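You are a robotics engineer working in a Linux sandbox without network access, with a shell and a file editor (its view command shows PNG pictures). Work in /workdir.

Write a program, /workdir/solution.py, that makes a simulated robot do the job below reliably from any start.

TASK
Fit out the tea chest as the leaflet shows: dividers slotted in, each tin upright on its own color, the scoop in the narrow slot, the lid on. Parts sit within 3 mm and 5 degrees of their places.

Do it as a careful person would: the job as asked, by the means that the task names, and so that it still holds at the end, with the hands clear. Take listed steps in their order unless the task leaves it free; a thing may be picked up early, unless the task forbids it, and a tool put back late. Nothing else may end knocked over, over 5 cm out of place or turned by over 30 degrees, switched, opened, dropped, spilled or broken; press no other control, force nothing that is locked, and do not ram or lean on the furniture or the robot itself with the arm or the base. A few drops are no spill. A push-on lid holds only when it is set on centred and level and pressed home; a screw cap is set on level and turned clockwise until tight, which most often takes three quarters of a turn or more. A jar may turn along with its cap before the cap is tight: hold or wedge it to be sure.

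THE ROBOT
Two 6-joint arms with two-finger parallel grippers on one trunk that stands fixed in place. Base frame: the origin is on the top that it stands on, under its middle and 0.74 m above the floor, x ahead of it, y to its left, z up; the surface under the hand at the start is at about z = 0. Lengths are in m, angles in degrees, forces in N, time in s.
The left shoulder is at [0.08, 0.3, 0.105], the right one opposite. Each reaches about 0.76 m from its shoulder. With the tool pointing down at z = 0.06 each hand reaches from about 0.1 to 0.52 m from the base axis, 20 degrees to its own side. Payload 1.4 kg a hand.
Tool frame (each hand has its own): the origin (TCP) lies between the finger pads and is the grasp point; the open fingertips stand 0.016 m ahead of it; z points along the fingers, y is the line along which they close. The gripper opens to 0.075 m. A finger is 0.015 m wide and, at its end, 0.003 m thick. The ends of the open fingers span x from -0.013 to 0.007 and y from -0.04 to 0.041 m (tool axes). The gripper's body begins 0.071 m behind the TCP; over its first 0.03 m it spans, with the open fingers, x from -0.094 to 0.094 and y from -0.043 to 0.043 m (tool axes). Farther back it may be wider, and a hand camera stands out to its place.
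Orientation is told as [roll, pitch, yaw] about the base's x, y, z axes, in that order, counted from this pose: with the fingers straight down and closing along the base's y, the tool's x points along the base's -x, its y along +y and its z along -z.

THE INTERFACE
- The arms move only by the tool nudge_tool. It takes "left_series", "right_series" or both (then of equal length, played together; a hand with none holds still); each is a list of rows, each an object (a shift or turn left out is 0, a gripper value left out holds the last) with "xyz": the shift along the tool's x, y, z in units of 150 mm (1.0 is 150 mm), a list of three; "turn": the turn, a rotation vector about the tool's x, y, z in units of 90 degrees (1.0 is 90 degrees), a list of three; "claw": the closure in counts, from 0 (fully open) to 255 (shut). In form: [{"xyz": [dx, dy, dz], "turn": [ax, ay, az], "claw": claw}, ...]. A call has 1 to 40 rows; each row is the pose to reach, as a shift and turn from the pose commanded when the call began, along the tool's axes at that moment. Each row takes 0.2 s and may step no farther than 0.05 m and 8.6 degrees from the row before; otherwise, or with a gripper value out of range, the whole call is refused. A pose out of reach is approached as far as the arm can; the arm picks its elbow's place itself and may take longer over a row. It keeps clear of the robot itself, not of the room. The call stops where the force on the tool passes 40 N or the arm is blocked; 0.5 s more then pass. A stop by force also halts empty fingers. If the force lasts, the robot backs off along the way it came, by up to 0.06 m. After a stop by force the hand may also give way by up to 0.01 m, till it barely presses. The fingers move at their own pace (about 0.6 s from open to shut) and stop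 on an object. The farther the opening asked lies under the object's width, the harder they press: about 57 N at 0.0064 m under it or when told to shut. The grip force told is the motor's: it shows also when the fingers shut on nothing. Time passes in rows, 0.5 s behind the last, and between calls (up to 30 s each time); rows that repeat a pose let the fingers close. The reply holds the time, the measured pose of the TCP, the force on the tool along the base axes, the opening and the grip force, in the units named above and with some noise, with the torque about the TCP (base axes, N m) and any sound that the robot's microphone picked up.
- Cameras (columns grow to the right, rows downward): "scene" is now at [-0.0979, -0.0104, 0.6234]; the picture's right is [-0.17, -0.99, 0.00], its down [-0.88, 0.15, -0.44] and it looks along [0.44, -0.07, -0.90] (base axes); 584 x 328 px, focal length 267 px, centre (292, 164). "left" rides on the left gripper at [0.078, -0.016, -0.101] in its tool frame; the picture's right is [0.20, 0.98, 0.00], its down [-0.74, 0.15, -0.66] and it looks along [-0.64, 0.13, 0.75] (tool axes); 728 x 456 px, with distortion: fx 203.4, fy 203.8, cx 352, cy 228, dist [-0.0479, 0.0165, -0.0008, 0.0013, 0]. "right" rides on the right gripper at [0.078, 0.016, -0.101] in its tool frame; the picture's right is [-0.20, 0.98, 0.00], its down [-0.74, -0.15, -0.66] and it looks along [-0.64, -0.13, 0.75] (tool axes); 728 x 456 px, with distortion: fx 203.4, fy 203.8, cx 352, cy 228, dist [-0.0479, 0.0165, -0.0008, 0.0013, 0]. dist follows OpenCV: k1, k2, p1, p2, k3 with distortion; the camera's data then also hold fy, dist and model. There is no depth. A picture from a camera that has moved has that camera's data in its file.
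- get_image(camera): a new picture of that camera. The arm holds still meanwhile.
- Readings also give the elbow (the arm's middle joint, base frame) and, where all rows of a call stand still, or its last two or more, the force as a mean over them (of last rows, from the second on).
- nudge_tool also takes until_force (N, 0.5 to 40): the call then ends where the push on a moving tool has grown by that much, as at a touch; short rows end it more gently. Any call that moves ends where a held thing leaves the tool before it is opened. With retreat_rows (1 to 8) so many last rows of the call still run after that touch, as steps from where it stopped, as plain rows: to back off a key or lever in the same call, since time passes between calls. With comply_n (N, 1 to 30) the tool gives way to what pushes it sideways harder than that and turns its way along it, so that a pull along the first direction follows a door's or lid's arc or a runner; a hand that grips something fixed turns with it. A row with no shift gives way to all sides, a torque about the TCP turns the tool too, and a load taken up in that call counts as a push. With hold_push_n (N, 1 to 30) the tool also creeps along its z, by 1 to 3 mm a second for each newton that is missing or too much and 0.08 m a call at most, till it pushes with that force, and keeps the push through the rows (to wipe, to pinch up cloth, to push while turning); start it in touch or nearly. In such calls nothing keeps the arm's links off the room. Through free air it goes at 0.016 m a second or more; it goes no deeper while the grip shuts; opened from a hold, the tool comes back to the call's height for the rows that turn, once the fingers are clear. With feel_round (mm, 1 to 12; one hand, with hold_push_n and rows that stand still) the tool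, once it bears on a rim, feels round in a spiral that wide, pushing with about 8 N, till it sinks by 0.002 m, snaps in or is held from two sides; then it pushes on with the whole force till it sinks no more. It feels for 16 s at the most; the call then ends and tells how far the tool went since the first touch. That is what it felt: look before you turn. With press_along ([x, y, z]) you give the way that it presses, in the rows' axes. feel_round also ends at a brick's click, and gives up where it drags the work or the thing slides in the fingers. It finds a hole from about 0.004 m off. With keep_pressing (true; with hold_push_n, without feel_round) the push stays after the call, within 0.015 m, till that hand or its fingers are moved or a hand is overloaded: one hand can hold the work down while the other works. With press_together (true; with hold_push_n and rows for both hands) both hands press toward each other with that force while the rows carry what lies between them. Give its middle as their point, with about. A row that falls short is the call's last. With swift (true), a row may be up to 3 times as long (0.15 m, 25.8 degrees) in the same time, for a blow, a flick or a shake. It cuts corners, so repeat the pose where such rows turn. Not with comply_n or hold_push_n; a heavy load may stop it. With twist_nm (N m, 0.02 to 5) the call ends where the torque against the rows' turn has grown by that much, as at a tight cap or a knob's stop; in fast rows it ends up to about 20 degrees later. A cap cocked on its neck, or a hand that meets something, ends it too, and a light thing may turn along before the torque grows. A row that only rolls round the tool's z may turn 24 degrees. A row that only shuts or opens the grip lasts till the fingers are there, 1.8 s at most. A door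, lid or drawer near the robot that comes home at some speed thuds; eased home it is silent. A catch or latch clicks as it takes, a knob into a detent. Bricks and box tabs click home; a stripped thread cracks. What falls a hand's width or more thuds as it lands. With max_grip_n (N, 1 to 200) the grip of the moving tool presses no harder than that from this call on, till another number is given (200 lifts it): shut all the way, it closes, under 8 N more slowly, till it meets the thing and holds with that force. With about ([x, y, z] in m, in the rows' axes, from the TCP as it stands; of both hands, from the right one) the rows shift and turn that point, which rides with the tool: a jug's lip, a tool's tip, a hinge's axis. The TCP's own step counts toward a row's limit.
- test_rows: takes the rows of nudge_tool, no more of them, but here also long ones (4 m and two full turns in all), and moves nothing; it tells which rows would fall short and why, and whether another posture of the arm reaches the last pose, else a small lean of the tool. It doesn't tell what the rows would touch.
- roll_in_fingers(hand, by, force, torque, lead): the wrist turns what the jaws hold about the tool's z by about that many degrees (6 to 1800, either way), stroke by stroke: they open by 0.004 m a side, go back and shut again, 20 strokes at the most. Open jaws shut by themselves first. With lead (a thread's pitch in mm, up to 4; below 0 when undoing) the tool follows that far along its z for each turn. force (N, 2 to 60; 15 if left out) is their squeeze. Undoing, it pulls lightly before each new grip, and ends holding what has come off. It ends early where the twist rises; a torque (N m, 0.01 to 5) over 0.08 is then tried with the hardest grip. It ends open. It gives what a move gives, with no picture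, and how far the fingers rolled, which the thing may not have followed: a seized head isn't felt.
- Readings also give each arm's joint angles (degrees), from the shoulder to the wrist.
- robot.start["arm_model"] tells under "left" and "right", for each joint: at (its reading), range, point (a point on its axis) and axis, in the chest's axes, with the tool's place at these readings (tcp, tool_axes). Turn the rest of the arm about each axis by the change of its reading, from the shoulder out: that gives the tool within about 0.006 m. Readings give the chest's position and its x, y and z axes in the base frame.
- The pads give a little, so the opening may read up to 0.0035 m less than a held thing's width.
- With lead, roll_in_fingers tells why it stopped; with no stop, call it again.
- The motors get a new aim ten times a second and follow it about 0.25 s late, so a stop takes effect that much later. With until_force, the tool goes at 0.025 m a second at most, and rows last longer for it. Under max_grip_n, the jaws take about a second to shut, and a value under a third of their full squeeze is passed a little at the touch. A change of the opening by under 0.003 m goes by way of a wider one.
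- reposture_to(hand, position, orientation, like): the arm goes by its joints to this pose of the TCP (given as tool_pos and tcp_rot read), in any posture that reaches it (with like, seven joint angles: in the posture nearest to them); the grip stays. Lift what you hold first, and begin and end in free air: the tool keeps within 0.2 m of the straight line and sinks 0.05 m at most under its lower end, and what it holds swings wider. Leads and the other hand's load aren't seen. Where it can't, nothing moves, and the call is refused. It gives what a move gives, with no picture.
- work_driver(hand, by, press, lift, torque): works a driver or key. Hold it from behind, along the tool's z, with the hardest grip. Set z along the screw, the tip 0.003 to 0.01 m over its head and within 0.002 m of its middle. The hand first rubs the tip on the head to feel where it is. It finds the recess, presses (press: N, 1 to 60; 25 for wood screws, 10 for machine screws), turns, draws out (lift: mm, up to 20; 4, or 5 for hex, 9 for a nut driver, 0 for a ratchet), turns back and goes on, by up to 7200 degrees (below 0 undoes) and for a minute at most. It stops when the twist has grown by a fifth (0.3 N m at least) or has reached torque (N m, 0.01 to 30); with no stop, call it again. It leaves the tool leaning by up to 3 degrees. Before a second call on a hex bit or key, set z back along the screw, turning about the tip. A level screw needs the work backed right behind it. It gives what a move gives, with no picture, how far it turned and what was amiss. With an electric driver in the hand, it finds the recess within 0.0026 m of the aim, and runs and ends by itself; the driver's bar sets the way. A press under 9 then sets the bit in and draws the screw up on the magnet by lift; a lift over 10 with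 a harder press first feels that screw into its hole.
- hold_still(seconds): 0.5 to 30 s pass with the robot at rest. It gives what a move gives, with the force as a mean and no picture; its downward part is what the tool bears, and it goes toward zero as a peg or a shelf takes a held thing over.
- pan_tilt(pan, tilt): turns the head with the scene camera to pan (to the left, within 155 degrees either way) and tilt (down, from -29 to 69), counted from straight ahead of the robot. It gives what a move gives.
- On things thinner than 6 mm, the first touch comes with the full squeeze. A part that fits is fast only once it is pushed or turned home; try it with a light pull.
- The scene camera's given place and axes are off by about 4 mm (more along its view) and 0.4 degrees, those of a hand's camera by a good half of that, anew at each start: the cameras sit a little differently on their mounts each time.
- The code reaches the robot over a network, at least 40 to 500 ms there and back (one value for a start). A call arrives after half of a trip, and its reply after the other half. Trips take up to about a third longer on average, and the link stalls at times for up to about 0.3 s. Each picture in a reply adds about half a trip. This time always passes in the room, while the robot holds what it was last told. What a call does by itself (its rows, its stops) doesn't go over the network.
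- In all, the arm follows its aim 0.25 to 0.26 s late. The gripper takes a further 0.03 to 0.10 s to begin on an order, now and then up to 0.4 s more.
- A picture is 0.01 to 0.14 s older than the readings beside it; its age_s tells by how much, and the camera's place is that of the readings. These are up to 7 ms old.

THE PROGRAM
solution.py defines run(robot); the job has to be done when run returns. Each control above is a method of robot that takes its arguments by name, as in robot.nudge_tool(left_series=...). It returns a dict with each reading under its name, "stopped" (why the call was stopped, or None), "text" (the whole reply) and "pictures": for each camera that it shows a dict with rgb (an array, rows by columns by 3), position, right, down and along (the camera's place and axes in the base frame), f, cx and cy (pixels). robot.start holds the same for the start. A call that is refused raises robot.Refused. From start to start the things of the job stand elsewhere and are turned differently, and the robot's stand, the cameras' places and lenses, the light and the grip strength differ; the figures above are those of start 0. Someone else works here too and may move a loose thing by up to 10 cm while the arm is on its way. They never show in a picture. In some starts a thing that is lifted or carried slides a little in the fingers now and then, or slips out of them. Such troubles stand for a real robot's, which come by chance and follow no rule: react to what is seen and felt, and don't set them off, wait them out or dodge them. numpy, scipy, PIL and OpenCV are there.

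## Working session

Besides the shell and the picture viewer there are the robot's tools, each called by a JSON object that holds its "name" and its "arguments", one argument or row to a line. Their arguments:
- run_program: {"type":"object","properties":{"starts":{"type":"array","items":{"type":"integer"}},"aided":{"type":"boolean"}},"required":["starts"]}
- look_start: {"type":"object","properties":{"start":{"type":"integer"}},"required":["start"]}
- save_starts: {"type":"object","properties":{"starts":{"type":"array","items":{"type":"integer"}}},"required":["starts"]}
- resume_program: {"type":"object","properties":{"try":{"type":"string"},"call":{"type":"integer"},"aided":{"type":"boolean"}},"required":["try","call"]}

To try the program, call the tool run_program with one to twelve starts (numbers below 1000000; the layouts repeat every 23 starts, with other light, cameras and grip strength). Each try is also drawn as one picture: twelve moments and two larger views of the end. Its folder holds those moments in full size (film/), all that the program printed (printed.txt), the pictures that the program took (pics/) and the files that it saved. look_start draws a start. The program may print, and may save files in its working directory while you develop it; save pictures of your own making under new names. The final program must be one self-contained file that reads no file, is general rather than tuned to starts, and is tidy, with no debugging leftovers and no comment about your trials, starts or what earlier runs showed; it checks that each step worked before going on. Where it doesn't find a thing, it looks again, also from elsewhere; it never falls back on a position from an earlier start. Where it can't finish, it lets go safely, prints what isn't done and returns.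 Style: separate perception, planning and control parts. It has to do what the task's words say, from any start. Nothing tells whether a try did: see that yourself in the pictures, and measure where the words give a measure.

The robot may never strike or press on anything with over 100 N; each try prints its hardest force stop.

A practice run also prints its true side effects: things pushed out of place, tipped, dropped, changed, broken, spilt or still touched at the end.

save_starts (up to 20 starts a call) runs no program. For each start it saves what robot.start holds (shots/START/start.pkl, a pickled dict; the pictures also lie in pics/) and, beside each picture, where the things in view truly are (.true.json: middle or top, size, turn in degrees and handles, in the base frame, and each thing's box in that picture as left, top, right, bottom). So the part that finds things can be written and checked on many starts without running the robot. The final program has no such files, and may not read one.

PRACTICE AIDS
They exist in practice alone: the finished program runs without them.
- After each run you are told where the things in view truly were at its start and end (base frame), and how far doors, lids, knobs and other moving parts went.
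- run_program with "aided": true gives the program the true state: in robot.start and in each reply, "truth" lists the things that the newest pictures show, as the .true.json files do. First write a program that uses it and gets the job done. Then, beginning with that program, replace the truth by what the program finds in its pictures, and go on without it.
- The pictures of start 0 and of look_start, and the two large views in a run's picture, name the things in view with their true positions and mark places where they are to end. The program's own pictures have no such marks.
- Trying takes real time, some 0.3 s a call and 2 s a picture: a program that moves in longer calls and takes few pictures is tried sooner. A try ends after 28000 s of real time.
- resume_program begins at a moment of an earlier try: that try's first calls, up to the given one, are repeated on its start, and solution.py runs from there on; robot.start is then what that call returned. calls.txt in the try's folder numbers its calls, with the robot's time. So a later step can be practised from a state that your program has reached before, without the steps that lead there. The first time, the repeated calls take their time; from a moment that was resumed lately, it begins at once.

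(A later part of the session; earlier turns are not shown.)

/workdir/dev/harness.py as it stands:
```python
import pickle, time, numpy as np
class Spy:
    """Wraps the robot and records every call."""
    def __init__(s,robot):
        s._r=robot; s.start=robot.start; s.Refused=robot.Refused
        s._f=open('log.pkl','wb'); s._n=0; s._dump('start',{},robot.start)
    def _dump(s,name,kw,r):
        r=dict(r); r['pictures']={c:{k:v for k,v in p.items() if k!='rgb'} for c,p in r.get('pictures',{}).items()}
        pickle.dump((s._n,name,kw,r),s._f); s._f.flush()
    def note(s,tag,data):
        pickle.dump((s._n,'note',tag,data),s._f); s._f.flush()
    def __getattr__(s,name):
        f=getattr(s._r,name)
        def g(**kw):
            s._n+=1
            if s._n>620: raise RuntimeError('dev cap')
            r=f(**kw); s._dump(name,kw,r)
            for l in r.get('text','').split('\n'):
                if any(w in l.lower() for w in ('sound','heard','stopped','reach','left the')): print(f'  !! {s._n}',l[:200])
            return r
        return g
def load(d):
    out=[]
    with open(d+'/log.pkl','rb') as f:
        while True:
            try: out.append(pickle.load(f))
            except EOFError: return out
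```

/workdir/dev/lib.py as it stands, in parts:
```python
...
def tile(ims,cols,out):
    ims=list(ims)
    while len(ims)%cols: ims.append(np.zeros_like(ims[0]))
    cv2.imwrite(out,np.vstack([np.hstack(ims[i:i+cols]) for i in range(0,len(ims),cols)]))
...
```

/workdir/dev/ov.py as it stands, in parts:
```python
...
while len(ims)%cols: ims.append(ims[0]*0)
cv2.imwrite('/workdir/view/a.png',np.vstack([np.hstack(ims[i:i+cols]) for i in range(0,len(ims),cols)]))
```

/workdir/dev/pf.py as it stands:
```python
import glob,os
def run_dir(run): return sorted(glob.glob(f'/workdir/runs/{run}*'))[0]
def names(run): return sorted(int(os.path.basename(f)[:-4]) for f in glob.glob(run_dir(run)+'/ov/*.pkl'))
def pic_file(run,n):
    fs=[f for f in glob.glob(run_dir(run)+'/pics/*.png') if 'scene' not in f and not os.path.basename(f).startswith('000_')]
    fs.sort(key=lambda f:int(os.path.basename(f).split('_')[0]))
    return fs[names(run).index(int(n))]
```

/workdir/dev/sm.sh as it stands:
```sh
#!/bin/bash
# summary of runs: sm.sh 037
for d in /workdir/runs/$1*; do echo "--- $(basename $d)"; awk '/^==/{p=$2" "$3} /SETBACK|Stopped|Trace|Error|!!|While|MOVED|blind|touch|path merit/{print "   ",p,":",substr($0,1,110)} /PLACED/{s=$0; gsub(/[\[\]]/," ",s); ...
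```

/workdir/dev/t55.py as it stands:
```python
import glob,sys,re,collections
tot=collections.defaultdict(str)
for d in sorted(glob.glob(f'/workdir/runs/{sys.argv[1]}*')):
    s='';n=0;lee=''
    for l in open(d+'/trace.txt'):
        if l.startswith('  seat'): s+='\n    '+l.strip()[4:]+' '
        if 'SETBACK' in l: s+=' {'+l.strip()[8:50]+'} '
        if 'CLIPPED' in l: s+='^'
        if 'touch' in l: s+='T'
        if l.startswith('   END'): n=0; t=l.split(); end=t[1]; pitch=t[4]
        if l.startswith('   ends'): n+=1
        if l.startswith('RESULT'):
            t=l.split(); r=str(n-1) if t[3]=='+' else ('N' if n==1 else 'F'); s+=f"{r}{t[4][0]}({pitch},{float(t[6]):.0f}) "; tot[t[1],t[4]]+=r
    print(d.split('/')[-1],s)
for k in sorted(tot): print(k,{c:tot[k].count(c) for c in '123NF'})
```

{"name": "run_program", "arguments": {
  "starts": [162,169,172,179,182,177,165,171]
}}

```text
start 162: the program ran to its end; ended at 622 s after 232 calls; force stops 0; side effects: none; picture: runs/043_start162/film.png
truly, at the start (base frame, m): tea chest middle [0.378, 0.193, 0.023], turned -163.0 degrees; long divider middle [0.2, -0.03, 0.027], turned -83.0 degrees; short divider middle [0.164, -0.035, 0.027], turned -83.0 degrees; short divider middle [0.128, -0.039, 0.027], turned -83.0 degrees; red tea tin middle [0.193, 0.261, 0.03], turned -175.0 degrees; green tea tin middle [0.379, 0.578, 0.03], turned 77.0 degrees; blue tea tin middle [0.342, 0.44, 0.03], turned -100.0 degrees; yellow tea tin middle [0.599, 0.603, 0.03], turned -95.0 degrees; purple tea tin middle [0.218, 0.432, 0.03], turned -173.0 degrees; black tea tin middle [0.439, 0.371, 0.03], turned 112.0 degrees; tea scoop middle [0.134, 0.517, 0.009], turned 4.0 degrees; tea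 chest lid middle [0.491, -0.091, 0.032], turned -90.0 degrees; candelabra arm middle [0.349, -0.416, 0.051], turned 0.0 degrees; candelabra arm middle [0.349, -0.463, 0.051], turned 0.0 degrees; small tier middle [0.255, 0.71, 0.017], turned -90.0 degrees; candelabra arm middle [0.349, -0.51, 0.051], turned 0.0 degrees
truly, at the end (base frame, m): tea chest middle [0.398, 0.19, 0.023], turned -160.0 degrees; long divider middle [0.406, 0.17, 0.027], turned 20.0 degrees; short divider middle [0.432, 0.18, 0.027], turned -70.0 degrees; short divider middle [0.379, 0.16, 0.027], turned -69.0 degrees; red tea tin middle [0.193, 0.261, 0.03], turned -175.0 degrees; purple tea tin middle [0.218, 0.432, 0.03], turned -173.0 degrees; black tea tin middle [0.439, 0.371, 0.03], turned 112.0 degrees; tea scoop middle [0.134, 0.517, 0.009], turned 4.0 degrees; tea chest lid middle [0.491, -0.091, 0.032], turned -90.0 degrees; leaflet middle [0.614, 0.246, 0.133], turned -90.0 degrees; divider rest middle [0.165, -0.035, 0.01], turned -83.0 degrees

start 169: the program ran to its end; ended at 655 s after 245 calls; force stops 0; side effects: none; picture: runs/043_start169/film.png
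truly, at the start (base frame, m): tea chest middle [0.261, -0.021, 0.023], turned 83.0 degrees; long divider middle [0.247, -0.229, 0.027], turned -94.0 degrees; short divider middle [0.211, -0.227, 0.027], turned -94.0 degrees; short divider middle [0.175, -0.224, 0.027], turned -94.0 degrees; red tea tin middle [0.424, 0.084, 0.03], turned -6.0 degrees; green tea tin middle [0.392, 0.223, 0.03], turned 75.0 degrees; blue tea tin middle [0.445, -0.11, 0.03], turned -131.0 degrees; yellow tea tin middle [0.207, 0.186, 0.03], turned 43.0 degrees; purple tea tin middle [0.477, 0.357, 0.03], turned 39.0 degrees; black tea tin middle [0.359, 0.387, 0.03], turned -110.0 degrees; tea scoop middle [0.208, 0.311, 0.009], turned 33.0 degrees; tea chest lid middle [0.435, -0.335, 0.032], turned 65.0 degrees; divider rest middle [0.211, -0.227, 0.01], turned -94.0 degrees; large tier middle [0.42, 0.52, 0.017], turned -90.0 degrees; small tier middle [0.255, 0.51, 0.017], turned -90.0 degrees; candelabra arm middle [0.349, -0.616, 0.051], turned 0.0 degrees
truly, at the end (base frame, m): tea chest middle [0.271, -0.013, 0.023], turned 81.0 degrees; long divider middle [0.248, -0.01, 0.027], turned -99.0 degrees; short divider middle [0.245, -0.038, 0.027], turned 171.0 degrees; short divider middle [0.253, 0.018, 0.027], turned 172.0 degrees; red tea tin middle [0.424, 0.084, 0.03], turned -6.0 degrees; green tea tin middle [0.392, 0.223, 0.03], turned 75.0 degrees; blue tea tin middle [0.445, -0.11, 0.03], turned -131.0 degrees; yellow tea tin middle [0.207, 0.186, 0.03], turned 43.0 degrees; purple tea tin middle [0.477, 0.357, 0.03], turned 39.0 degrees; black tea tin middle [0.359, 0.387, 0.03], turned -110.0 degrees; tea scoop middle [0.208, 0.311, 0.009], turned 33.0 degrees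; tea chest lid middle [0.435, -0.335, 0.032], turned 65.0 degrees; divider rest middle [0.215, -0.227, 0.01], turned -95.0 degrees; leaflet middle [0.619, 0.02, 0.133], turned -90.0 degrees

start 172: the program ran to its end; ended at 609 s after 227 calls; force stops 0; side effects: none; picture: runs/043_start172/film.png
truly, at the start (base frame, m): tea chest middle [0.384, -0.01, 0.023], turned 89.0 degrees; long divider middle [0.255, -0.186, 0.027], turned -83.0 degrees; short divider middle [0.219, -0.191, 0.027], turned -83.0 degrees; short divider middle [0.183, -0.195, 0.027], turned -83.0 degrees; red tea tin middle [0.522, 0.348, 0.03], turned -175.0 degrees; green tea tin middle [0.152, 0.201, 0.03], turned -144.0 degrees; blue tea tin middle [0.213, 0.05, 0.03], turned 110.0 degrees; yellow tea tin middle [0.43, 0.354, 0.03], turned 46.0 degrees; purple tea tin middle [0.399, 0.272, 0.03], turned 74.0 degrees; black tea tin middle [0.397, 0.198, 0.03], turned -101.0 degrees; tea scoop middle [0.279, 0.19, 0.009], turned -118.0 degrees; tea chest lid middle [0.478, -0.354, 0.032], turned -172.0 degrees; divider rest middle [0.219, -0.191, 0.01], turned -83.0 degrees; large tier middle [0.42, 0.52, 0.017], turned -90.0 degrees; small tier middle [0.255, 0.51, 0.017], turned -90.0 degrees; candelabra arm middle [0.349, -0.616, 0.051], turned 0.0 degrees
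truly, at the end (base frame, m): tea chest middle [0.357, 0.014, 0.023], turned 93.0 degrees; long divider middle [0.335, 0.013, 0.027], turned -88.0 degrees; short divider middle [0.336, -0.016, 0.027], turned -177.0 degrees; short divider middle [0.334, 0.041, 0.027], turned -178.0 degrees; red tea tin middle [0.522, 0.348, 0.03], turned -175.0 degrees; green tea tin middle [0.152, 0.201, 0.03], turned -144.0 degrees; blue tea tin middle [0.213, 0.05, 0.03], turned 110.0 degrees; yellow tea tin middle [0.43, 0.354, 0.03], turned 46.0 degrees; purple tea tin middle [0.399, 0.272, 0.03], turned 74.0 degrees; black tea tin middle [0.397, 0.198, 0.03], turned -101.0 degrees; tea scoop middle [0.279, 0.19, 0.009], turned -118.0 degrees; tea chest lid middle [0.478, -0.354, 0.032], turned -172.0 degrees; leaflet middle [0.604, 0.008, 0.133], turned -93.0 degrees; divider rest middle [0.223, -0.19, 0.01], turned -83.0 degrees

start 179: the program ran to its end; ended at 655 s after 246 calls; force stops 0; side effects: none; picture: runs/043_start179/film.png
truly, at the start (base frame, m): tea chest middle [0.36, 0.035, 0.023], turned -103.0 degrees; long divider middle [0.205, -0.154, 0.027], turned -93.0 degrees; short divider middle [0.169, -0.152, 0.027], turned -93.0 degrees; short divider middle [0.133, -0.15, 0.027], turned -93.0 degrees; red tea tin middle [0.369, 0.255, 0.03], turned 52.0 degrees; green tea tin middle [0.538, 0.311, 0.03], turned 2.0 degrees; blue tea tin middle [0.158, -0.041, 0.03], turned 3.0 degrees; yellow tea tin middle [0.324, 0.38, 0.03], turned -47.0 degrees; purple tea tin middle [0.134, 0.133, 0.03], turned -6.0 degrees; black tea tin middle [0.447, 0.268, 0.03], turned -176.0 degrees; tea scoop middle [0.24, 0.224, 0.009],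 turned -176.0 degrees; tea chest lid middle [0.404, -0.221, 0.032], turned -86.0 degrees; large tier middle [0.42, 0.52, 0.017], turned -90.0 degrees; small tier middle [0.255, 0.51, 0.017], turned -90.0 degrees; divider rest middle [0.169, -0.152, 0.01], turned -93.0 degrees; candelabra arm middle [0.349, -0.616, 0.051], turned 0.0 degrees
truly, at the end (base frame, m): tea chest middle [0.353, 0.025, 0.023], turned -104.0 degrees; long divider middle [0.374, 0.02, 0.027], turned -104.0 degrees; short divider middle [0.381, 0.047, 0.027], turned -14.0 degrees; short divider middle [0.368, -0.008, 0.027], turned -14.0 degrees; red tea tin middle [0.369, 0.255, 0.03], turned 52.0 degrees; green tea tin middle [0.538, 0.311, 0.03], turned 2.0 degrees; blue tea tin middle [0.158, -0.041, 0.03], turned 3.0 degrees; yellow tea tin middle [0.324, 0.38, 0.03], turned -47.0 degrees; purple tea tin middle [0.134, 0.133, 0.03], turned -6.0 degrees; black tea tin middle [0.447, 0.268, 0.03], turned -176.0 degrees; tea scoop middle [0.24, 0.224, 0.009], turned -176.0 degrees; tea chest lid middle [0.404, -0.221, 0.032], turned -86.0 degrees; divider rest middle [0.173, -0.152, 0.01], turned -94.0 degrees; leaflet middle [0.619, 0.02, 0.133], turned -90.0 degrees

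start 182: the program ran to its end; ended at 831 s after 319 calls; force stops 0; side effects: none; picture: runs/043_start182/film.png
truly, at the start (base frame, m): tea chest middle [0.223, 0.115, 0.023], turned -144.0 degrees; long divider middle [0.289, -0.158, 0.027], turned -86.0 degrees; short divider middle [0.253, -0.161, 0.027], turned -86.0 degrees; short divider middle [0.217, -0.164, 0.027], turned -86.0 degrees; red tea tin middle [0.333, 0.489, 0.03], turned -109.0 degrees; green tea tin middle [0.359, 0.327, 0.03], turned -158.0 degrees; blue tea tin middle [0.223, 0.338, 0.03], turned 135.0 degrees; yellow tea tin middle [0.463, 0.316, 0.03], turned -127.0 degrees; purple tea tin middle [0.418, 0.417, 0.03], turned -91.0 degrees; black tea tin middle [0.433, 0.08, 0.03], turned 172.0 degrees; tea chest lid middle [0.467, -0.223, 0.032], turned -14.0 degrees; candelabra arm middle [0.349, -0.516, 0.051], turned 0.0 degrees; divider rest middle [0.253, -0.161, 0.01], turned -86.0 degrees; leaflet middle [0.619, 0.12, 0.133], turned -90.0 degrees; candelabra arm middle [0.349, -0.563, 0.051], turned 0.0 degrees; candelabra arm middle [0.349, -0.61, 0.051], turned 0.0 degrees
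truly, at the end (base frame, m): tea chest middle [0.226, 0.119, 0.023], turned -147.0 degrees; long divider middle [0.238, 0.1, 0.027], turned -147.0 degrees; short divider middle [0.262, 0.116, 0.027], turned 123.0 degrees; short divider middle [0.214, 0.085, 0.027], turned -57.0 degrees; red tea tin middle [0.333, 0.489, 0.03], turned -109.0 degrees; green tea tin middle [0.359, 0.327, 0.03], turned -158.0 degrees; blue tea tin middle [0.223, 0.338, 0.03], turned 135.0 degrees; yellow tea tin middle [0.463, 0.316, 0.03], turned -127.0 degrees; purple tea tin middle [0.418, 0.417, 0.03], turned -91.0 degrees; black tea tin middle [0.433, 0.08, 0.03], turned 172.0 degrees; tea scoop middle [0.176, 0.415, 0.009], turned -180.0 degrees; tea chest lid middle [0.467, -0.223, 0.032], turned -14.0 degrees; divider rest middle [0.26, -0.16, 0.01], turned -87.0 degrees; leaflet middle [0.619, 0.12, 0.133], turned -90.0 degrees

start 177: the program ran to its end; ended at 779 s after 302 calls; force stops 0; side effects: none; picture: runs/043_start177/film.png
truly, at the start (base frame, m): tea chest middle [0.353, 0.109, 0.023], turned 10.0 degrees; long divider middle [0.277, -0.175, 0.027], turned -90.0 degrees; short divider middle [0.241, -0.175, 0.027], turned -90.0 degrees; short divider middle [0.205, -0.174, 0.027], turned -90.0 degrees; red tea tin middle [0.161, 0.308, 0.03], turned -136.0 degrees; green tea tin middle [0.5, 0.485, 0.03], turned 81.0 degrees; blue tea tin middle [0.247, -0.043, 0.03], turned 175.0 degrees; yellow tea tin middle [0.381, 0.473, 0.03], turned 109.0 degrees; purple tea tin middle [0.256, 0.354, 0.03], turned 104.0 degrees; black tea tin middle [0.456, 0.365, 0.03], turned -43.0 degrees; tea scoop middle [0.36, 0.314, 0.009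], turned 85.0 degrees; tea chest lid middle [0.41, -0.14, 0.032], turned 83.0 degrees; candelabra arm middle [0.349, -0.516, 0.051], turned 0.0 degrees; divider rest middle [0.241, -0.175, 0.01], turned -90.0 degrees; leaflet middle [0.619, 0.12, 0.133], turned -90.0 degrees; candelabra arm middle [0.349, -0.563, 0.051], turned 0.0 degrees
truly, at the end (base frame, m): tea chest middle [0.397, 0.098, 0.023], turned 8.0 degrees; long divider middle [0.394, 0.12, 0.027], turned 8.0 degrees; short divider middle [0.366, 0.116, 0.027], turned -82.0 degrees; short divider middle [0.422, 0.124, 0.027], turned -82.0 degrees; red tea tin middle [0.161, 0.308, 0.03], turned -136.0 degrees; blue tea tin middle [0.179, 0.002, 0.03], turned 173.0 degrees; purple tea tin middle [0.256, 0.354, 0.03], turned 104.0 degrees; black tea tin middle [0.456, 0.365, 0.03], turned -43.0 degrees; tea scoop middle [0.36, 0.314, 0.009], turned 85.0 degrees; tea chest lid middle [0.41, -0.14, 0.032], turned 83.0 degrees; leaflet middle [0.619, 0.12, 0.133], turned -90.0 degrees; divider rest middle [0.248, -0.175, 0.01], turned -91.0 degrees

start 165: the program ran to its end; ended at 769 s after 287 calls; force stops 0; side effects: none; picture: runs/043_start165/film.png
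truly, at the start (base frame, m): tea chest middle [0.333, 0.134, 0.023], turned -67.0 degrees; long divider middle [0.228, -0.149, 0.027], turned -62.0 degrees; short divider middle [0.196, -0.166, 0.027], turned -62.0 degrees; short divider middle [0.165, -0.183, 0.027], turned -62.0 degrees; red tea tin middle [0.415, 0.348, 0.03], turned -58.0 degrees; green tea tin middle [0.609, 0.429, 0.03], turned 130.0 degrees; blue tea tin middle [0.068, 0.098, 0.03], turned -91.0 degrees; yellow tea tin middle [0.187, 0.435, 0.03], turned -153.0 degrees; purple tea tin middle [0.15, 0.165, 0.03], turned -46.0 degrees; black tea tin middle [0.372, -0.079, 0.03], turned -105.0 degrees; tea scoop middle [0.298, 0.385, 0.009], turned -49.0 degrees; tea chest lid middle [0.416, -0.255, 0.032], turned -86.0 degrees; candelabra arm middle [0.349, -0.516, 0.051], turned 0.0 degrees; leaflet middle [0.612, 0.126, 0.133], turned -88.0 degrees; divider rest middle [0.196, -0.166, 0.01], turned -62.0 degrees; candelabra arm middle [0.349, -0.563, 0.051], turned 0.0 degrees
truly, at the end (base frame, m): tea chest middle [0.349, 0.132, 0.023], turned -65.0 degrees; long divider middle [0.37, 0.141, 0.027], turned -65.0 degrees; short divider middle [0.357, 0.166, 0.027], turned 25.0 degrees; short divider middle [0.381, 0.115, 0.027], turned 25.0 degrees; red tea tin middle [0.415, 0.348, 0.03], turned -58.0 degrees; green tea tin middle [0.609, 0.429, 0.03], turned 130.0 degrees; blue tea tin middle [0.068, 0.098, 0.03], turned -91.0 degrees; yellow tea tin middle [0.187, 0.435, 0.03], turned -153.0 degrees; purple tea tin middle [0.15, 0.165, 0.03], turned -46.0 degrees; black tea tin middle [0.372, -0.079, 0.03], turned -105.0 degrees; tea scoop middle [0.298, 0.385, 0.009], turned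 -49.0 degrees; tea chest lid middle [0.416, -0.255, 0.032], turned -86.0 degrees; leaflet middle [0.612, 0.126, 0.133], turned -88.0 degrees; divider rest middle [0.2, -0.165, 0.01], turned -62.0 degrees

start 171: the program ran to its end; ended at 648 s after 240 calls; force stops 0; side effects: none; picture: runs/043_start171/film.png
truly, at the start (base frame, m): tea chest middle [0.29, 0.098, 0.023], turned 167.0 degrees; long divider middle [0.257, -0.138, 0.027], turned -106.0 degrees; short divider middle [0.222, -0.128, 0.027], turned -106.0 degrees; short divider middle [0.188, -0.118, 0.027], turned -106.0 degrees; red tea tin middle [0.085, 0.139, 0.03], turned 46.0 degrees; green tea tin middle [0.518, 0.468, 0.03], turned -101.0 degrees; blue tea tin middle [0.475, 0.103, 0.03], turned 89.0 degrees; yellow tea tin middle [0.182, 0.488, 0.03], turned -172.0 degrees; purple tea tin middle [0.455, 0.208, 0.03], turned 166.0 degrees; black tea tin middle [0.323, 0.389, 0.03], turned 133.0 degrees; tea scoop middle [0.219, 0.352, 0.009], turned 81.0 degrees; tea chest lid middle [0.407, -0.134, 0.032], turned -94.0 degrees; candelabra arm middle [0.349, -0.516, 0.051], turned 0.0 degrees; divider rest middle [0.222, -0.128, 0.01], turned -106.0 degrees; leaflet middle [0.619, 0.12, 0.133], turned -90.0 degrees; candelabra arm middle [0.349, -0.563, 0.051], turned 0.0 degrees
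truly, at the end (base frame, m): tea chest middle [0.255, 0.08, 0.023], turned 160.0 degrees; long divider middle [0.247, 0.059, 0.027], turned -20.0 degrees; short divider middle [0.274, 0.05, 0.027], turned -110.0 degrees; short divider middle [0.221, 0.069, 0.027], turned -110.0 degrees; red tea tin middle [0.085, 0.139, 0.03], turned 46.0 degrees; black tea tin middle [0.323, 0.389, 0.03], turned 133.0 degrees; tea scoop middle [0.219, 0.352, 0.009], turned 81.0 degrees; tea chest lid middle [0.407, -0.134, 0.032], turned -94.0 degrees; divider rest middle [0.226, -0.129, 0.01], turned -106.0 degrees; leaflet middle [0.619, 0.12, 0.133], turned -90.0 degrees
```

```bash
cd /workdir/dev; python3 t55.py 043; ./sm.sh 043
```

```text
043_start162 
     [-21.  19.  99.  53.  -7. -36.] 1R(-12.1,4) 2R(-12.1,7) 1R(-12.1,3) 1R(-12.1,5) 1c(-12.1,1) 1c(-12.1,2) 1R(-12.1,4) 2R(-12.1,5) 1R(-12.1,2) 
     [-17.  29.  87.  57.   9.  49.] 1R(-12.0,6) 1R(-12.0,4) 1c(-14.3,2) 2R(-12.6,8) 2R(-14.5,7) 
     [-26.  22.  98.  51.   8.  44.] 1R(-8.3,4) 1R(-8.3,3) 1c(-8.3,2) 1R(-8.3,1) 1R(-8.3,2) 
043_start165 
     [-28.  20. 105.  45.   9.  39.] 1R(-13.0,2) 1R(-13.0,4) FR(-13.0,2) 1R(-14.1,3) 1c(-14.1,2) 1c(-14.1,2) 1R(-14.1,4) 1R(-14.1,6) 2R(-14.1,6) 
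     [-26.  13. 110.  44. -10. -41.] 1R(-16.8,2) 1R(-16.8,3) 1c(-16.8,1) 1R(-17.2,2) 1R(-18.9,5)  {the second short divider isn't where it wa}  {the divider rest isn't where it was} 
     [-31.  24.  94.  54.  -9. -48.] 1R(-14.0,4) FR(-14.0,6) 1c(-15.9,1) 3R(-15.9,6) 1R(-17.8,4) 
043_start169 
     [ 60.  20.  99.  55.  -2. -24.] 1R(-5.7,1) 2R(-5.7,1) 1R(-5.7,0) 1R(-7.0,1) 1c(-7.0,0) 1c(-7.0,2) 1R(-7.0,1) 2R(-7.0,2) 1R(-6.6,1) 
     [ 48.  15. 107.  55.   5.  55.] 1R(-6.2,3) 1R(-6.2,2) 1c(-6.2,1) 1R(-6.2,2) 1R(-6.2,2) 
     [53. 27. 91. 60.  4. 59.] 1R(-4.5,2) 1R(-3.9,2) 1c(-3.6,3) 1R(-4.3,3) 1R(-2.3,1) 1R(-4.3,3) 1c(-3.2,2) 
043_start171 
     [  68.   35.   80.   64.    6. -100.] 1R(6.0,3) 1R(6.0,4) 1R(6.0,4) 2R(6.0,4) 1c(6.0,2) 1c(6.0,2) 2R(6.0,8) 2R(6.0,8) 2R(7.3,3) 
     [-47.  13. 111.  49.  10.  58.] 1R(-11.9,6) 2R(-11.9,7) 1c(-14.5,3) 1R(-13.2,4) 1R(-13.2,4) 
     [-55.   4. 119.  48.  10.  54.] 1R(-12.6,5) 2R(-12.6,9) 1c(-13.9,2) 1R(-13.9,5) 1R(-13.9,2) 
043_start172 
     [ 46.  33.  81.  58.  -8. -42.] 1R(-11.7,7) 1R(-11.7,6) 1R(-11.7,6) 1R(-13.5,6) 1c(-13.5,2) 1c(-13.5,3) 1R(-13.5,7) 1R(-13.5,7) 2R(-13.5,11) 
     [42. 34. 79. 57.  7. 34.] Fc(-7.6,7) 1c(-3.5,5) 1c(-3.5,8) 1c(-3.5,5) 1c(-3.5,6) 
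     [52. 36. 77. 55. 13. 44.] 1R(-16.8,2) 1R(-17.2,3) 1c(-19.4,2) 1R(-19.4,2) 1R(-19.4,4) 
043_start177 
     [-34.  11. 116.  36. -18. -44.] 1R(-24.5,5) 2R(-24.5,15) 1R(-25.9,6) 2R(-25.9,16) Nc(-27.1,0) 1c(-26.8,2) 1R(-26.8,2) 1R(-26.8,6) 1R(-26.8,2)  {the divider rest isn't where it was} 
     [-25.  14. 109.  44.  20.  56.] 1R(-22.7,13) NR(-22.7,2) Nc(-22.7,1) 1R(-22.7,10) 1R(-22.7,11)  {the divider rest isn't where it was}  {the second short divider isn't where it wa} 
     [-30.  33.  80.  59.   9.  51.] NR(-11.9,2)  {the second short divider can't be seen in } 
     [-29.  33.  81.  59.  10.  52.] 1R(-11.8,6) 
043_start179 
     [-39.  35.  79.  60.  11.  64.] 1R(-12.6,3) 2R(-12.6,6) 1R(-15.9,5) 1R(-15.9,5) 2c(-15.9,2) 1c(-15.9,3) 1R(-15.9,3) 1R(-15.9,5) 1R(-15.9,3) 
     [  56.   39.   72.   67.    6. -106.] 1R(12.0,4) 1R(12.0,4) 1c(12.0,7) 1R(12.0,3) 1R(12.0,5) 1R(12.0,3) 
     [  56.   30.   88.   62.    6. -108.] 1R(5.7,1) 1R(5.7,2) 1c(6.5,3) 1R(6.5,0) 1R(6.5,2) 
043_start182 
     [68. 31. 85. 50.  9. 30.] 1R(-17.6,2) 1R(-17.6,1) 2R(-17.6,4) 1R(-20.9,1) 2c(-20.7,1) 2c(-20.7,3) 1R(-18.5,2) 1R(-20.1,2) 1R(-20.1,2) 1R(-35.9,4) 
     [ 55.  38.  76.  64.  -5. 111.] 1R(10.5,4) 1R(10.5,4) 2c(10.5,13) FR(10.5,5) 2R(18.8,8) 1R(16.9,5) 1c(16.9,6) 1R(16.9,5) 2R(16.9,6) 
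     [ 70.  34.  78.  60.  -9. -51.] 1R(-7.4,3) 2R(-7.4,4) 1c(-7.4,1) 1R(-9.8,3) 2R(-7.0,6) 
('first', 'REV') {'1': 25, '2': 5, '3': 0, 'N': 1, 'F': 1}
('first', 'cam') {'1': 10, '2': 1, '3': 0, 'N': 1, 'F': 1}
('long', 'REV') {'1': 42, '2': 14, '3': 0, 'N': 0, 'F': 1}
('long', 'cam') {'1': 12, '2': 3, '3': 0, 'N': 1, 'F': 0}
('secon', 'REV') {'1': 25, '2': 3, '3': 1, 'N': 1, 'F': 1}
('secon', 'cam') {'1': 8, '2': 0, '3': 0, 'N': 0, 'F': 0}
--- 043_start162
      3     first short :      MOVED 1
      1     second short :      MOVED 1
      1    placed:  0.3 0.5 0.5 | relays  | real 805
--- 043_start165
      2     long divider :      MOVED 1
      5     first short :      MOVED 1
      1     second short :   SETBACK the second short divider isn't where it was
      1     second short :   SETBACK the divider rest isn't where it was
      5     second short :      MOVED 1
      1    placed:  0.5 0.4 0.2 | relays 1 | real 888
--- 043_start169
      2     long divider :      MOVED 1
      1     first short :      MOVED 1
     11     second short :      MOVED 1
      1    placed:  0.8 0.5 0.6 | relays  | real 817
--- 043_start171
      1     long divider :      MOVED 1
      2     first short :      MOVED 1
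      2     second short :      MOVED 1
      1    placed:  1.0 0.6 0.6 | relays  | real 811
--- 043_start172
      2     long divider :      MOVED 1
      2     first short :      MOVED 1
      8     second short :      MOVED 1
      1    placed:  0.5 0.3 0.2 | relays  | real 804
--- 043_start177
      1     long divider :      MOVED 1
      1     long divider :      MOVED 1.6
      3     long divider :      MOVED 1
      1     long divider :      MOVED 1.6
      1     first short :   SETBACK the divider rest isn't where it was
      1     first short :      MOVED 1
      1     second short :   SETBACK the divider rest isn't where it was
      1     second short :      MOVED 1
      1     second short :      MOVED 1.6
      1     second short :   SETBACK the second short divider isn't where it was
      2     second short :      MOVED 1
      1     second short :   SETBACK the second short divider can't be seen in the fingers
      1    placed:  0.5 0.4 0.4 | relays 1 | real 850
--- 043_start179
      2     long divider :      MOVED 1
      1     first short :      MOVED 1
      1     second short :      MOVED 1
      1    placed:  1.2 1.0 0.6 | relays  | real 810
--- 043_start182
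     10     long divider :      MOVED 1
      5     first short :      MOVED 1
      5     second short :      MOVED 1
      1    placed:  0.8 0.4 0.3 | relays  | real 1058
```

```bash
cd /workdir/runs; grep -n "SETBACK" 043_start165/trace.txt 043_start177/trace.txt; awk '/== second/{f=1} f' 043_start165/trace.txt | cut -c1-170 | head -50
```

```text
043_start165/trace.txt:275:  SETBACK the second short divider isn't where it was
043_start165/trace.txt:285:  SETBACK the divider rest isn't where it was
043_start177/trace.txt:173:  SETBACK the divider rest isn't where it was
043_start177/trace.txt:272:  SETBACK the divider rest isn't where it was
043_start177/trace.txt:296:  SETBACK the second short divider isn't where it was
043_start177/trace.txt:346:  SETBACK the second short divider can't be seen in the fingers
== second short divider
  plan second short divider 1  6.62
    [179] divider rest r0 sup 0.25 n 86 d [ 1.3 -2.7  4.6] [-0.9 -1.5 -1.4]
    [179] divider rest r0.04 sup 0.54 n 126 d [ 4.8 -1.  -4.9] [-4.3 -2.2 92.1]
    [179] divider rest r0.13 sup 0.43 n 128 d [ 6.3 -5.8 -5.2] [   0.4   -1.4 -177.9]
    [179] second short divider within sup 0.23 n 29 [ 0.38 -0.34  0.  ] [-0.3  0.  -0.3]
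  SETBACK the second short divider isn't where it was
  find 185 {'div': np.float64(1.92)}
  plan second short divider 1  6.64
    [192] divider rest r0 sup 0.52 n 195 d [ 1.4  0.5 -3. ] [ 3.3 -1.  -1.1]
    [192] divider rest r0.04 sup 0.51 n 191 d [ 0.5  0.5 -2.7] [ 3.4 -2.  -1.2]
    [192] divider rest r0.13 sup 0.51 n 191 d [ 0.5  0.5 -2.7] [ 3.4 -2.  -1.2]
    [192] second short divider within sup 0.40 n 104 [-0.26 -0.39  0.  ] [-0.6  0.  -0. ]
    [194] divider rest r0 sup 0.39 n 134 d [-0.5  0.2  2.5] [ 1.2 -1.3  0.1]
    [194] divider rest r0.04 sup 0.44 n 167 d [-2.   0.3  5.7] [ 4.4 -0.9 -0.1]
    [194] divider rest r0.13 sup 0.44 n 167 d [-2.   0.3  5.7] [ 4.4 -0.9 -0.1]
  SETBACK the divider rest isn't where it was
  find 200 {'div': np.float64(1.71)}
  plan second short divider 1  6.68
    [207] divider rest r0 sup 0.52 n 185 d [-0.8 -1.  -0.1] [-2.8 -0.1 -1.3]
    [207] divider rest r0.04 sup 0.54 n 208 d [-11.2  -0.8   9.2] [-0.9  0.6 -0.9]
    [207] divider rest r0.13 sup 0.54 n 208 d [-11.2  -0.8   9.2] [-0.9  0.6 -0.9]
    [207] second short divider within sup 0.62 n 126 [-0.01 -0.02  0.04] [-0. -0.  0.]
    [209] divider rest r0 sup 0.40 n 164 d [-4.  -0.4  4. ] [-2.1  0.6 -0. ]
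    [209] divider rest r0.04 sup 0.77 n 252 d [ 8.5 -0.5  8.9] [-0.8 -0.4 -0.2]
    [209] second short divider within sup 0.79 n 145 [ 0.06 -0.19  0.07] [-0.2 -0.  -0. ]
    [211] divider rest r0 sup 0.58 n 199 d [-0.1 -0.2  0.3] [-2.4 -0.5 -0.3]
    [211] divider rest r0.04 sup 0.59 n 192 d [-21.7  -0.3   7.1] [-0.8  0.4 -0.1]
    [211] divider rest r0.13 sup 0.59 n 192 d [-21.7  -0.3   7.1] [-0.8  0.4 -0.1]
    [211] second short divider within sup 0.56 n 106 [-0.17  0.14  0.07] [ 0.2 -0.   0. ]
    [214] divider rest r0 sup 0.49 n 113 d [ 0.9  0.1 -1.9] [1.  0.2 0.4]
    [214] divider rest r0.04 sup 0.55 n 117 d [8.2 0.2 0.2] [ 0.9 -3.   0.6]
    [214] divider rest r0.13 sup 0.55 n 117 d [8.2 0.2 0.2] [ 0.9 -3.   0.6]
    [214] second short divider within sup 0.53 n 26 [-0.44  0.63  0.08] [ 1.7  0.  -0.6]
  width 0.004 held vs plan [-6.5 -0.9  1.5] [-4.4 -2.6  1.7] [-77.  43.  67.  47.  -4. -13.]
  plan second short divider 1 relay 13.68
    [217] held 0.35 n 21 | 0.42 n 24 [-0.  0.  0.] [-0.   1.1  0. ] | 0.39 n 27 [ 5.8  0.  -2.2] [-0.   1.2  0. ]
  plan second short divider 1  1.02
    [223] second short divider r0 sup 0.85 n 141 d [-4.   0.9  0.7] [-1.2  0.2 -0.6]
      free vs standing [-0.4 -0.9  0.7] [-1.2  0.2  0. ]
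    [225] second short divider r0 sup 0.84 n 141 d [-1.9 -0.9  3. ] [-1.   0.5  0.2]
      free vs standing [-1.2 -1.1  3. ] [-1.   0.5  0.1]
    [228] second short divider r0 sup 0.89 n 63 d [-1.8 -0.   4.2] [-0.1  0.1  0.1]
      free vs standing [-1.3 -0.7  4.2] [-0.1  0.1  0.2]
  width 0.004 held vs plan [ 0.1  0.6 -0.9] [-0.1  0.1  0.1] [-66.  15. 109.  45.   5.  24.]
  plan second short divider 1  0.61
  seat [-31.  24.  94.  54.  -9. -48.]
    [231] held 0.59 n 44 | 0.81 n 60 [-0. -0. -0.] [ 0.   1.9 -0. ] | 0.85 n 68 [ 3.  -0.  -2.3] [ 0.   0.4 -0. ]
     MOVED 1
    [231] chest r0 sup 0.44 n 534 d [-0.1 -0.4  1.7] [-1.5  0.6  0.5]
```

```bash
cd /workdir/runs; awk '/== first/{f=1} f' 043_start177/trace.txt | cut -c1-170 | head -30; echo ...; awk '/== second/{f=1} f' 043_start177/trace.txt | cut -c1-200 | head -90
```

```text
== first short divider
  plan first short divider 1  7.8
    [113] divider rest r0 sup 0.20 n 81 d [ 0.3  0.9 -1.3] [ 0.3 -0.5  0.7]
    [113] divider rest r0.04 sup 0.37 n 168 d [-0.4  4.2 -2.4] [  -0.9    1.4 -173.3]
    [113] divider rest r0.13 sup 0.37 n 168 d [-0.4  4.2 -2.4] [  -0.9    1.4 -173.3]
  SETBACK the divider rest isn't where it was
  find 119 {'div': np.float64(1.62)}
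  plan first short divider 1  9.14
    [126] divider rest r0 sup 0.33 n 139 d [ 0.3 -2.5  1. ] [-1.4 -1.9  0.1]
    [126] divider rest r0.04 sup 0.73 n 293 d [-3.2 -7.8  6.2] [-0.8  0.   0.2]
    [126] first short divider within sup 0.63 n 119 [-0.42  0.03  0.05] [ 0.1 -0.   0.1]
    [128] divider rest r0 sup 0.54 n 243 d [-1.5  0.2  6. ] [-0.8 -0.1  0.1]
    [128] divider rest r0.04 sup 0.53 n 240 d [ -1.3 -35.6   6.6] [   0.4   -0.8 -179.9]
    [128] divider rest r0.13 sup 0.53 n 240 d [ -1.3 -35.6   6.6] [   0.4   -0.8 -179.9]
    [128] first short divider within sup 0.48 n 102 [-0.07 -0.03  0.08] [ 0.1  0.  -0. ]
    [131] divider rest r0 sup 0.40 n 139 d [-1.   0.2  3.7] [ 1.1  0.6 -0. ]
    [131] divider rest r0.04 sup 0.41 n 150 d [15.2  3.4 -0.5] [ 0.8  1.5 -0.5]
    [131] divider rest r0.13 sup 0.41 n 150 d [15.2  3.4 -0.5] [ 0.8  1.5 -0.5]
  width 0.0042 held vs plan [0. 0. 0.] [0. 0. 0.] [-68.  49.  55.  54.   9.  19.]
  plan first short divider 1  5.3
  seat [-25.  14. 109.  44.  20.  56.]
    [134] held 0.58 n 40 | 0.78 n 54 [-0.2  0.   0. ] [-0.  -1.3  0. ] | 0.80 n 57 [ 3.6  0.  -2.7] [ 0.  -2.5  0. ]
     MOVED 1
    [134] chest r0 sup 0.42 n 408 d [-4.   3.5 -2.9] [2.  0.7 0.1]
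    [134] chest r0.04 sup 0.78 n 739 d [-3.8  5.2 -1.6] [1.4 1.3 0.6]
    [136] held 0.78 n 53 | 0.72 n 49 [ 0.1  0.  -0.2] [ 0.  -0.2  0. ] | 0.80 n 53 [-0.7 -0.  -1.1] [ 0.  -1.3 -0. ]
    [136] chest r0 sup 0.78 n 742 d [-0.3  0.1 -0.1] [ 0.5  0.4 -0. ]
   END REV 24 pitch -22.7
    [138] held 0.76 n 53 | 0.75 n 51 [-0.1  0.  -0.1] [ 0.  0. -0.] | 0.77 n 51 [-1.3 -0.  -1.2] [ 0.  -1.6 -0. ]
    [138] chest r0 sup 0.77 n 764 d [-0.1  0.2  0.4] [0.3 0.2 0.1]
...
== second short divider
  plan second short divider 1  7.59
    [180] divider rest r0 sup 0.27 n 89 d [ 3.   0.2 -1.4] [ 0.5 -3.2 -1.3]
    [180] divider rest r0.04 sup 0.44 n 156 d [9.9 7.1 2.3] [ 1.7 -1.7 -2.7]
    [180] divider rest r0.13 sup 0.37 n 108 d [ 10.8 141.8  -0.4] [ 1.7 -0.5 84. ]
  SETBACK the divider rest isn't where it was
  find 186 {'div': np.float64(1.57)}
  plan second short divider 1  7.66
    [193] divider rest r0 sup 0.44 n 140 d [-1.6 -0.4  1.5] [ 2.6  1.7 -0.9]
    [193] divider rest r0.04 sup 0.42 n 137 d [-1.6 -0.4  1.6] [ 2.7  1.7 -0.9]
    [193] divider rest r0.13 sup 0.42 n 137 d [-1.6 -0.4  1.6] [ 2.7  1.7 -0.9]
    [193] second short divider within sup 0.42 n 75 [-0.03  0.05  0.01] [ 0.2 -0.  -0.2]
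    [195] divider rest r0 sup 0.51 n 174 d [-0.2 -0.2  2.3] [ 1.6 -0.1 -0.6]
    [195] divider rest r0.04 sup 0.49 n 168 d [ 0.1 -0.2  2.3] [ 1.6 -0.3 -0.7]
    [195] divider rest r0.13 sup 0.49 n 168 d [ 0.1 -0.2  2.3] [ 1.6 -0.3 -0.7]
    [195] second short divider within sup 0.58 n 101 [ 0.   -0.03  0.02] [ 0.  -0.  -0.1]
    [198] divider rest r0 sup 0.41 n 92 d [ 1.7  0.8 -0.5] [-1.7 -0.6  0. ]
    [198] divider rest r0.04 sup 0.49 n 100 d [8.8 0.6 0.9] [-1.8 -3.1 -0.3]
    [198] divider rest r0.13 sup 0.48 n 116 d [ -8.9 122.9   1.7] [-0.7 -0.3 85.2]
    [198] second short divider within sup 0.36 n 68 [ 2.05 -0.06  0.05] [-0.4 -0.   0. ]
  width 0.0042 held vs plan [ -8.9 176.    6.5] [-32.6   0.5 -78.9] [-73.  46.  61.  50.   6.  18.]
  plan second short divider 1 relay 14.41
    [201] held 0.18 n 39 | 0.31 n 51 [-0.3  0.  -0.6] [-0.1 -2.9  0. ] | 0.51 n 68 [-4.3  0.   1.2] [ 0. 13. -0.]
     MOVED 1
     MOVED 1.6
  plan second short divider 1  2.12
    [207] second short divider r0 sup 0.24 n 39 d [ 4.4 -1.  -1.8] [-0.2 -0.2  1.5]
    [207] second short divider r0.04 sup 0.31 n 49 d [11.1 -0.4 -1.7] [-0.2 -0.2  2.3]
    [207] second short divider r0.13 sup 0.31 n 49 d [11.1 -0.4 -1.7] [-0.2 -0.2  2.3]
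  SETBACK the second short divider isn't where it was
  find 213 {'sec': np.float64(1.21)}
  find 219 {'sec': np.float64(1.21)}
  find 221 {'sec': np.float64(1.21)}
  find 223 {'sec': np.float64(1.21)}
  find 225 {'sec': np.float64(1.21)}
  find 229 {'sec': np.float64(1.21)}
  find 231 {'sec': np.float64(1.21)}
  find 233 {'sec': np.float64(1.21)}
  find 235 {'sec': np.float64(1.21)}
  find 239 {'sec': np.float64(1.21)}
  find 241 {'sec': np.float64(1.21)}
  find 243 {'sec': np.float64(1.21)}
  find 245 {}
  plan second short divider 1  2.31
    [247] second short divider r0 sup 0.44 n 84 d [-0.6 -0.9 -1.8] [ 0.4 -0.1  1.4]
    [247] second short divider r0.04 sup 0.71 n 128 d [2.1 2.3 6.6] [-0.6  0.4  1. ]
      free vs standing [-1.6 -1.3  6.5] [-0.5  0.4  0.3]
    [249] second short divider r0 sup 0.72 n 123 d [-2.  -0.9  5.4] [-0.2  0.7  0.3]
      free vs standing [-0.3 -0.9  5.4] [-0.2  0.7 -0.2]
    [252] second short divider r0 sup 0.25 n 18 d [ 0.2 -0.5 -0.3] [0.2 0.  1.6]
    [252] second short divider r0.04 sup 0.88 n 62 d [-3.8  0.8  8.4] [ 0.1  0.2 -0.8]
      free vs standing [-0.2 -1.5  8.4] [0.1 0.2 0.3]
  width 0.0042 held vs plan [ 2.7  1.1 -0.4] [ 0.  -0.1  0.8] [-74.  34.  81.  63. -12. -79.]
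  plan second short divider 1  1.45
  seat [-30.  33.  80.  59.   9.  51.]
    [255] held 0.28 n 20 | 0.37 n 28 [-0.2 -0.   0. ] [-0.   1.4 -0. ] | 0.41 n 29 [-0.8 -0.  -2.7] [-0.  -1.3 -0. ]
    [255] chest r0 sup 0.71 n 852 d [-2.1  1.5  1.4] [-0.1  0.4  0.1]
    [257] held 0.35 n 26 | 0.41 n 32 [ 0.3  0.  -0.3] [0.  0.9 0. ] | 0.48 n 36 [-0.4 -0.  -2. ] [-0.  -0.5 -0. ]
    [257] chest r0 sup 0.66 n 830 d [ 0.4 -0.5  1.4] [-0.2  0.1  0. ]
   END REV 9 pitch -11.9
    [259] held 0.14 n 9 | 0.37 n 21 [-0.  -0.  -0.1] [ 0.  24.4  0. ] | 0.45 n 31 [-0.7  0.  -3.5] [ 0.  -2.1 -0. ]
     MOVED 1
    [259] chest r0 sup 0.60 n 817 d [-0.4  0.4  1.5] [-0.   0.1 -0.1]
   line [-11.66   0.41  20.58] [-0.46 33.25 -0.04] top 52.1 chest [395.3 102.2] 8.0
    [261] held 0.27 n 16 | 0.42 n 31 [ 0.6  0.  -0.2] [  0.  -23.6   0. ] | 0.37 n 20 [-1.7  0.   3.1] [-0.  -2.2  0. ]
     MOVED 1
    [261] chest r0 sup 0.70 n 732 d [-0.3 -0.8  0.3] [-0.1  0.3 -0. ]
   line [0.63 0.1  1.16] [  0.42 -14.29   0.03] top 15.4 chest [395.6 101.4] 8.0
    [263] held 0.35 n 23 | 0.37 n 25 [ 0.1  0.  -0.2] [ 0.  -0.1  0. ] | 0.45 n 33 [ 3.3 -0.  -4. ] [ 0.  -2.7 -0. ]
    [263] chest r0 sup 0.65 n 869 d [-0.1  0.5  1.3] [-0. -0.  0.]
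   line [-4.91 -0.06  8.34] [-0.17  8.78 -0.04] top 17.1 chest [395.3 101.7] 8.0
    [265] held 0.23 n 20 | 0.35 n 27 [-0.1  0.  -0. ] [-0.   0.2 -0. ] | 0.42 n 26 [ 2.3 -0.   2.4] [ 0.  16.1  0. ]
    [265] chest r0 sup 0.68 n 811 d [-1.7 -1.2  0.4] [ 0.2  0.2 -0.2]
   ends [ 8.3  3.3 -4.2] [ 9.5  3.6 12.3] roll 1.2 chest [394.2 100.3]
RESULT secon 0 - REV chest 2.5 0.4
    [267] held 0.39 n 32 | 0.43 n 35 [-0.2 -0.   0. ] [-0.   0.3 -0. ] | 0.46 n 36 [-0.6 -0.  -1.6] [-0.  -1.3 -0. ]
    [267] chest r0 sup 0.69 n 819 d [1.5 1.1 1.4] [-0.1 -0.   0.3]
   END REV 9 pitch -12.7
    [269] held 0.22 n 19 | 0.40 n 26 [ 0.3  0.  -0.3] [ 0.  -0.4  0. ] | 0.46 n 32 [-1.  -0.  -3.2] [ 0.  -2.9 -0. ]
  SETBACK the second short divider can't be seen in the fingers
    [272] held 0.27 n 23 | 0.29 n 25 [-0. -0.  0.] [ 0.   0.3 -0. ] | 0.27 n 27 [ 5.6 -0.  -0.6] [ 0.   1.5 -0. ]
  plan second short divider 1  2.12
    [278] second short divider r0 sup 0.60 n 102 d [-0.4 -0.8  3.4] [-0.9  0.1  0.6]
    [278] second short divider r0.04 sup 0.55 n 100 d [-0.5 -0.9  3.7] [-1.   0.1  0.6]
    [278] second short divider r0.13 sup 0.55 n 100 d [-0.5 -0.9  3.7] [-1.   0.1  0.6]
      free vs standing [-0.6 -1.1  3.3] [-0.9  0.1  0. ]
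    [280] second short divider r0 sup 0.64 n 116 d [-0.6 -0.9  2.9] [-1.  -0.   0.1]
    [280] second short divider r0.04 sup 0.63 n 115 d [-0.6 -1.   3. ] [-1.  -0.1  0.1]
    [280] second short divider r0.13 sup 0.63 n 115 d [-0.6 -1.   3. ] [-1.  -0.1  0.1]
      free vs standing [-0.5 -1.2  2.9] [-1.  -0.   0.1]
```

```bash
cd /workdir/dev; cat ov.py; python3 - <<'E'
import cv2,numpy as np
from lib import *
ims=[]
for run,ns in (('043_start165',(179,194,211)),('043_start177',(113,180,195))):
    for n in ns:
        im=cv2.imread(pic_file(run,n))[::-1,::-1]; im=(255*(im/255.)**0.7).astype(np.uint8)[60:400,150:600].copy(); cv2.putText(im,f'{run[-3:]}:{n}',(4,14),0,0.5,(0,255,255)); ims.append(cv2.resize(im,None,fx=1.4,fy=1.4,interpolation=cv2.INTER_CUBIC))
tile(ims,3,'/workdir/view/a.png')
E
```

```text
import sys,glob,cv2,numpy as np
d=sys.argv[1]; names=sys.argv[2].split(','); cols=int(sys.argv[3]) if len(sys.argv)>3 else 2; sc=float(sys.argv[4]) if len(sys.argv)>4 else .6
crop=[int(x) for x in sys.argv[5].split(',')] if len(sys.argv)>5 else None
ims=[]
for n in names:
    im=cv2.imread(glob.glob(f'/workdir/runs/{d}*/ov/{int(n):03d}.jpg')[0])
    if crop: im=im[crop[1]:crop[3],crop[0]:crop[2]].copy(); cv2.putText(im,n,(4,20),0,.7,(0,255,255),2)
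    ims.append(cv2.resize(im,None,fx=sc,fy=sc,interpolation=cv2.INTER_AREA))
while len(ims)%cols: ims.append(ims[0]*0)
cv2.imwrite('/workdir/view/a.png',np.vstack([np.hstack(ims[i:i+cols]) for i in range(0,len(ims),cols)]))
```

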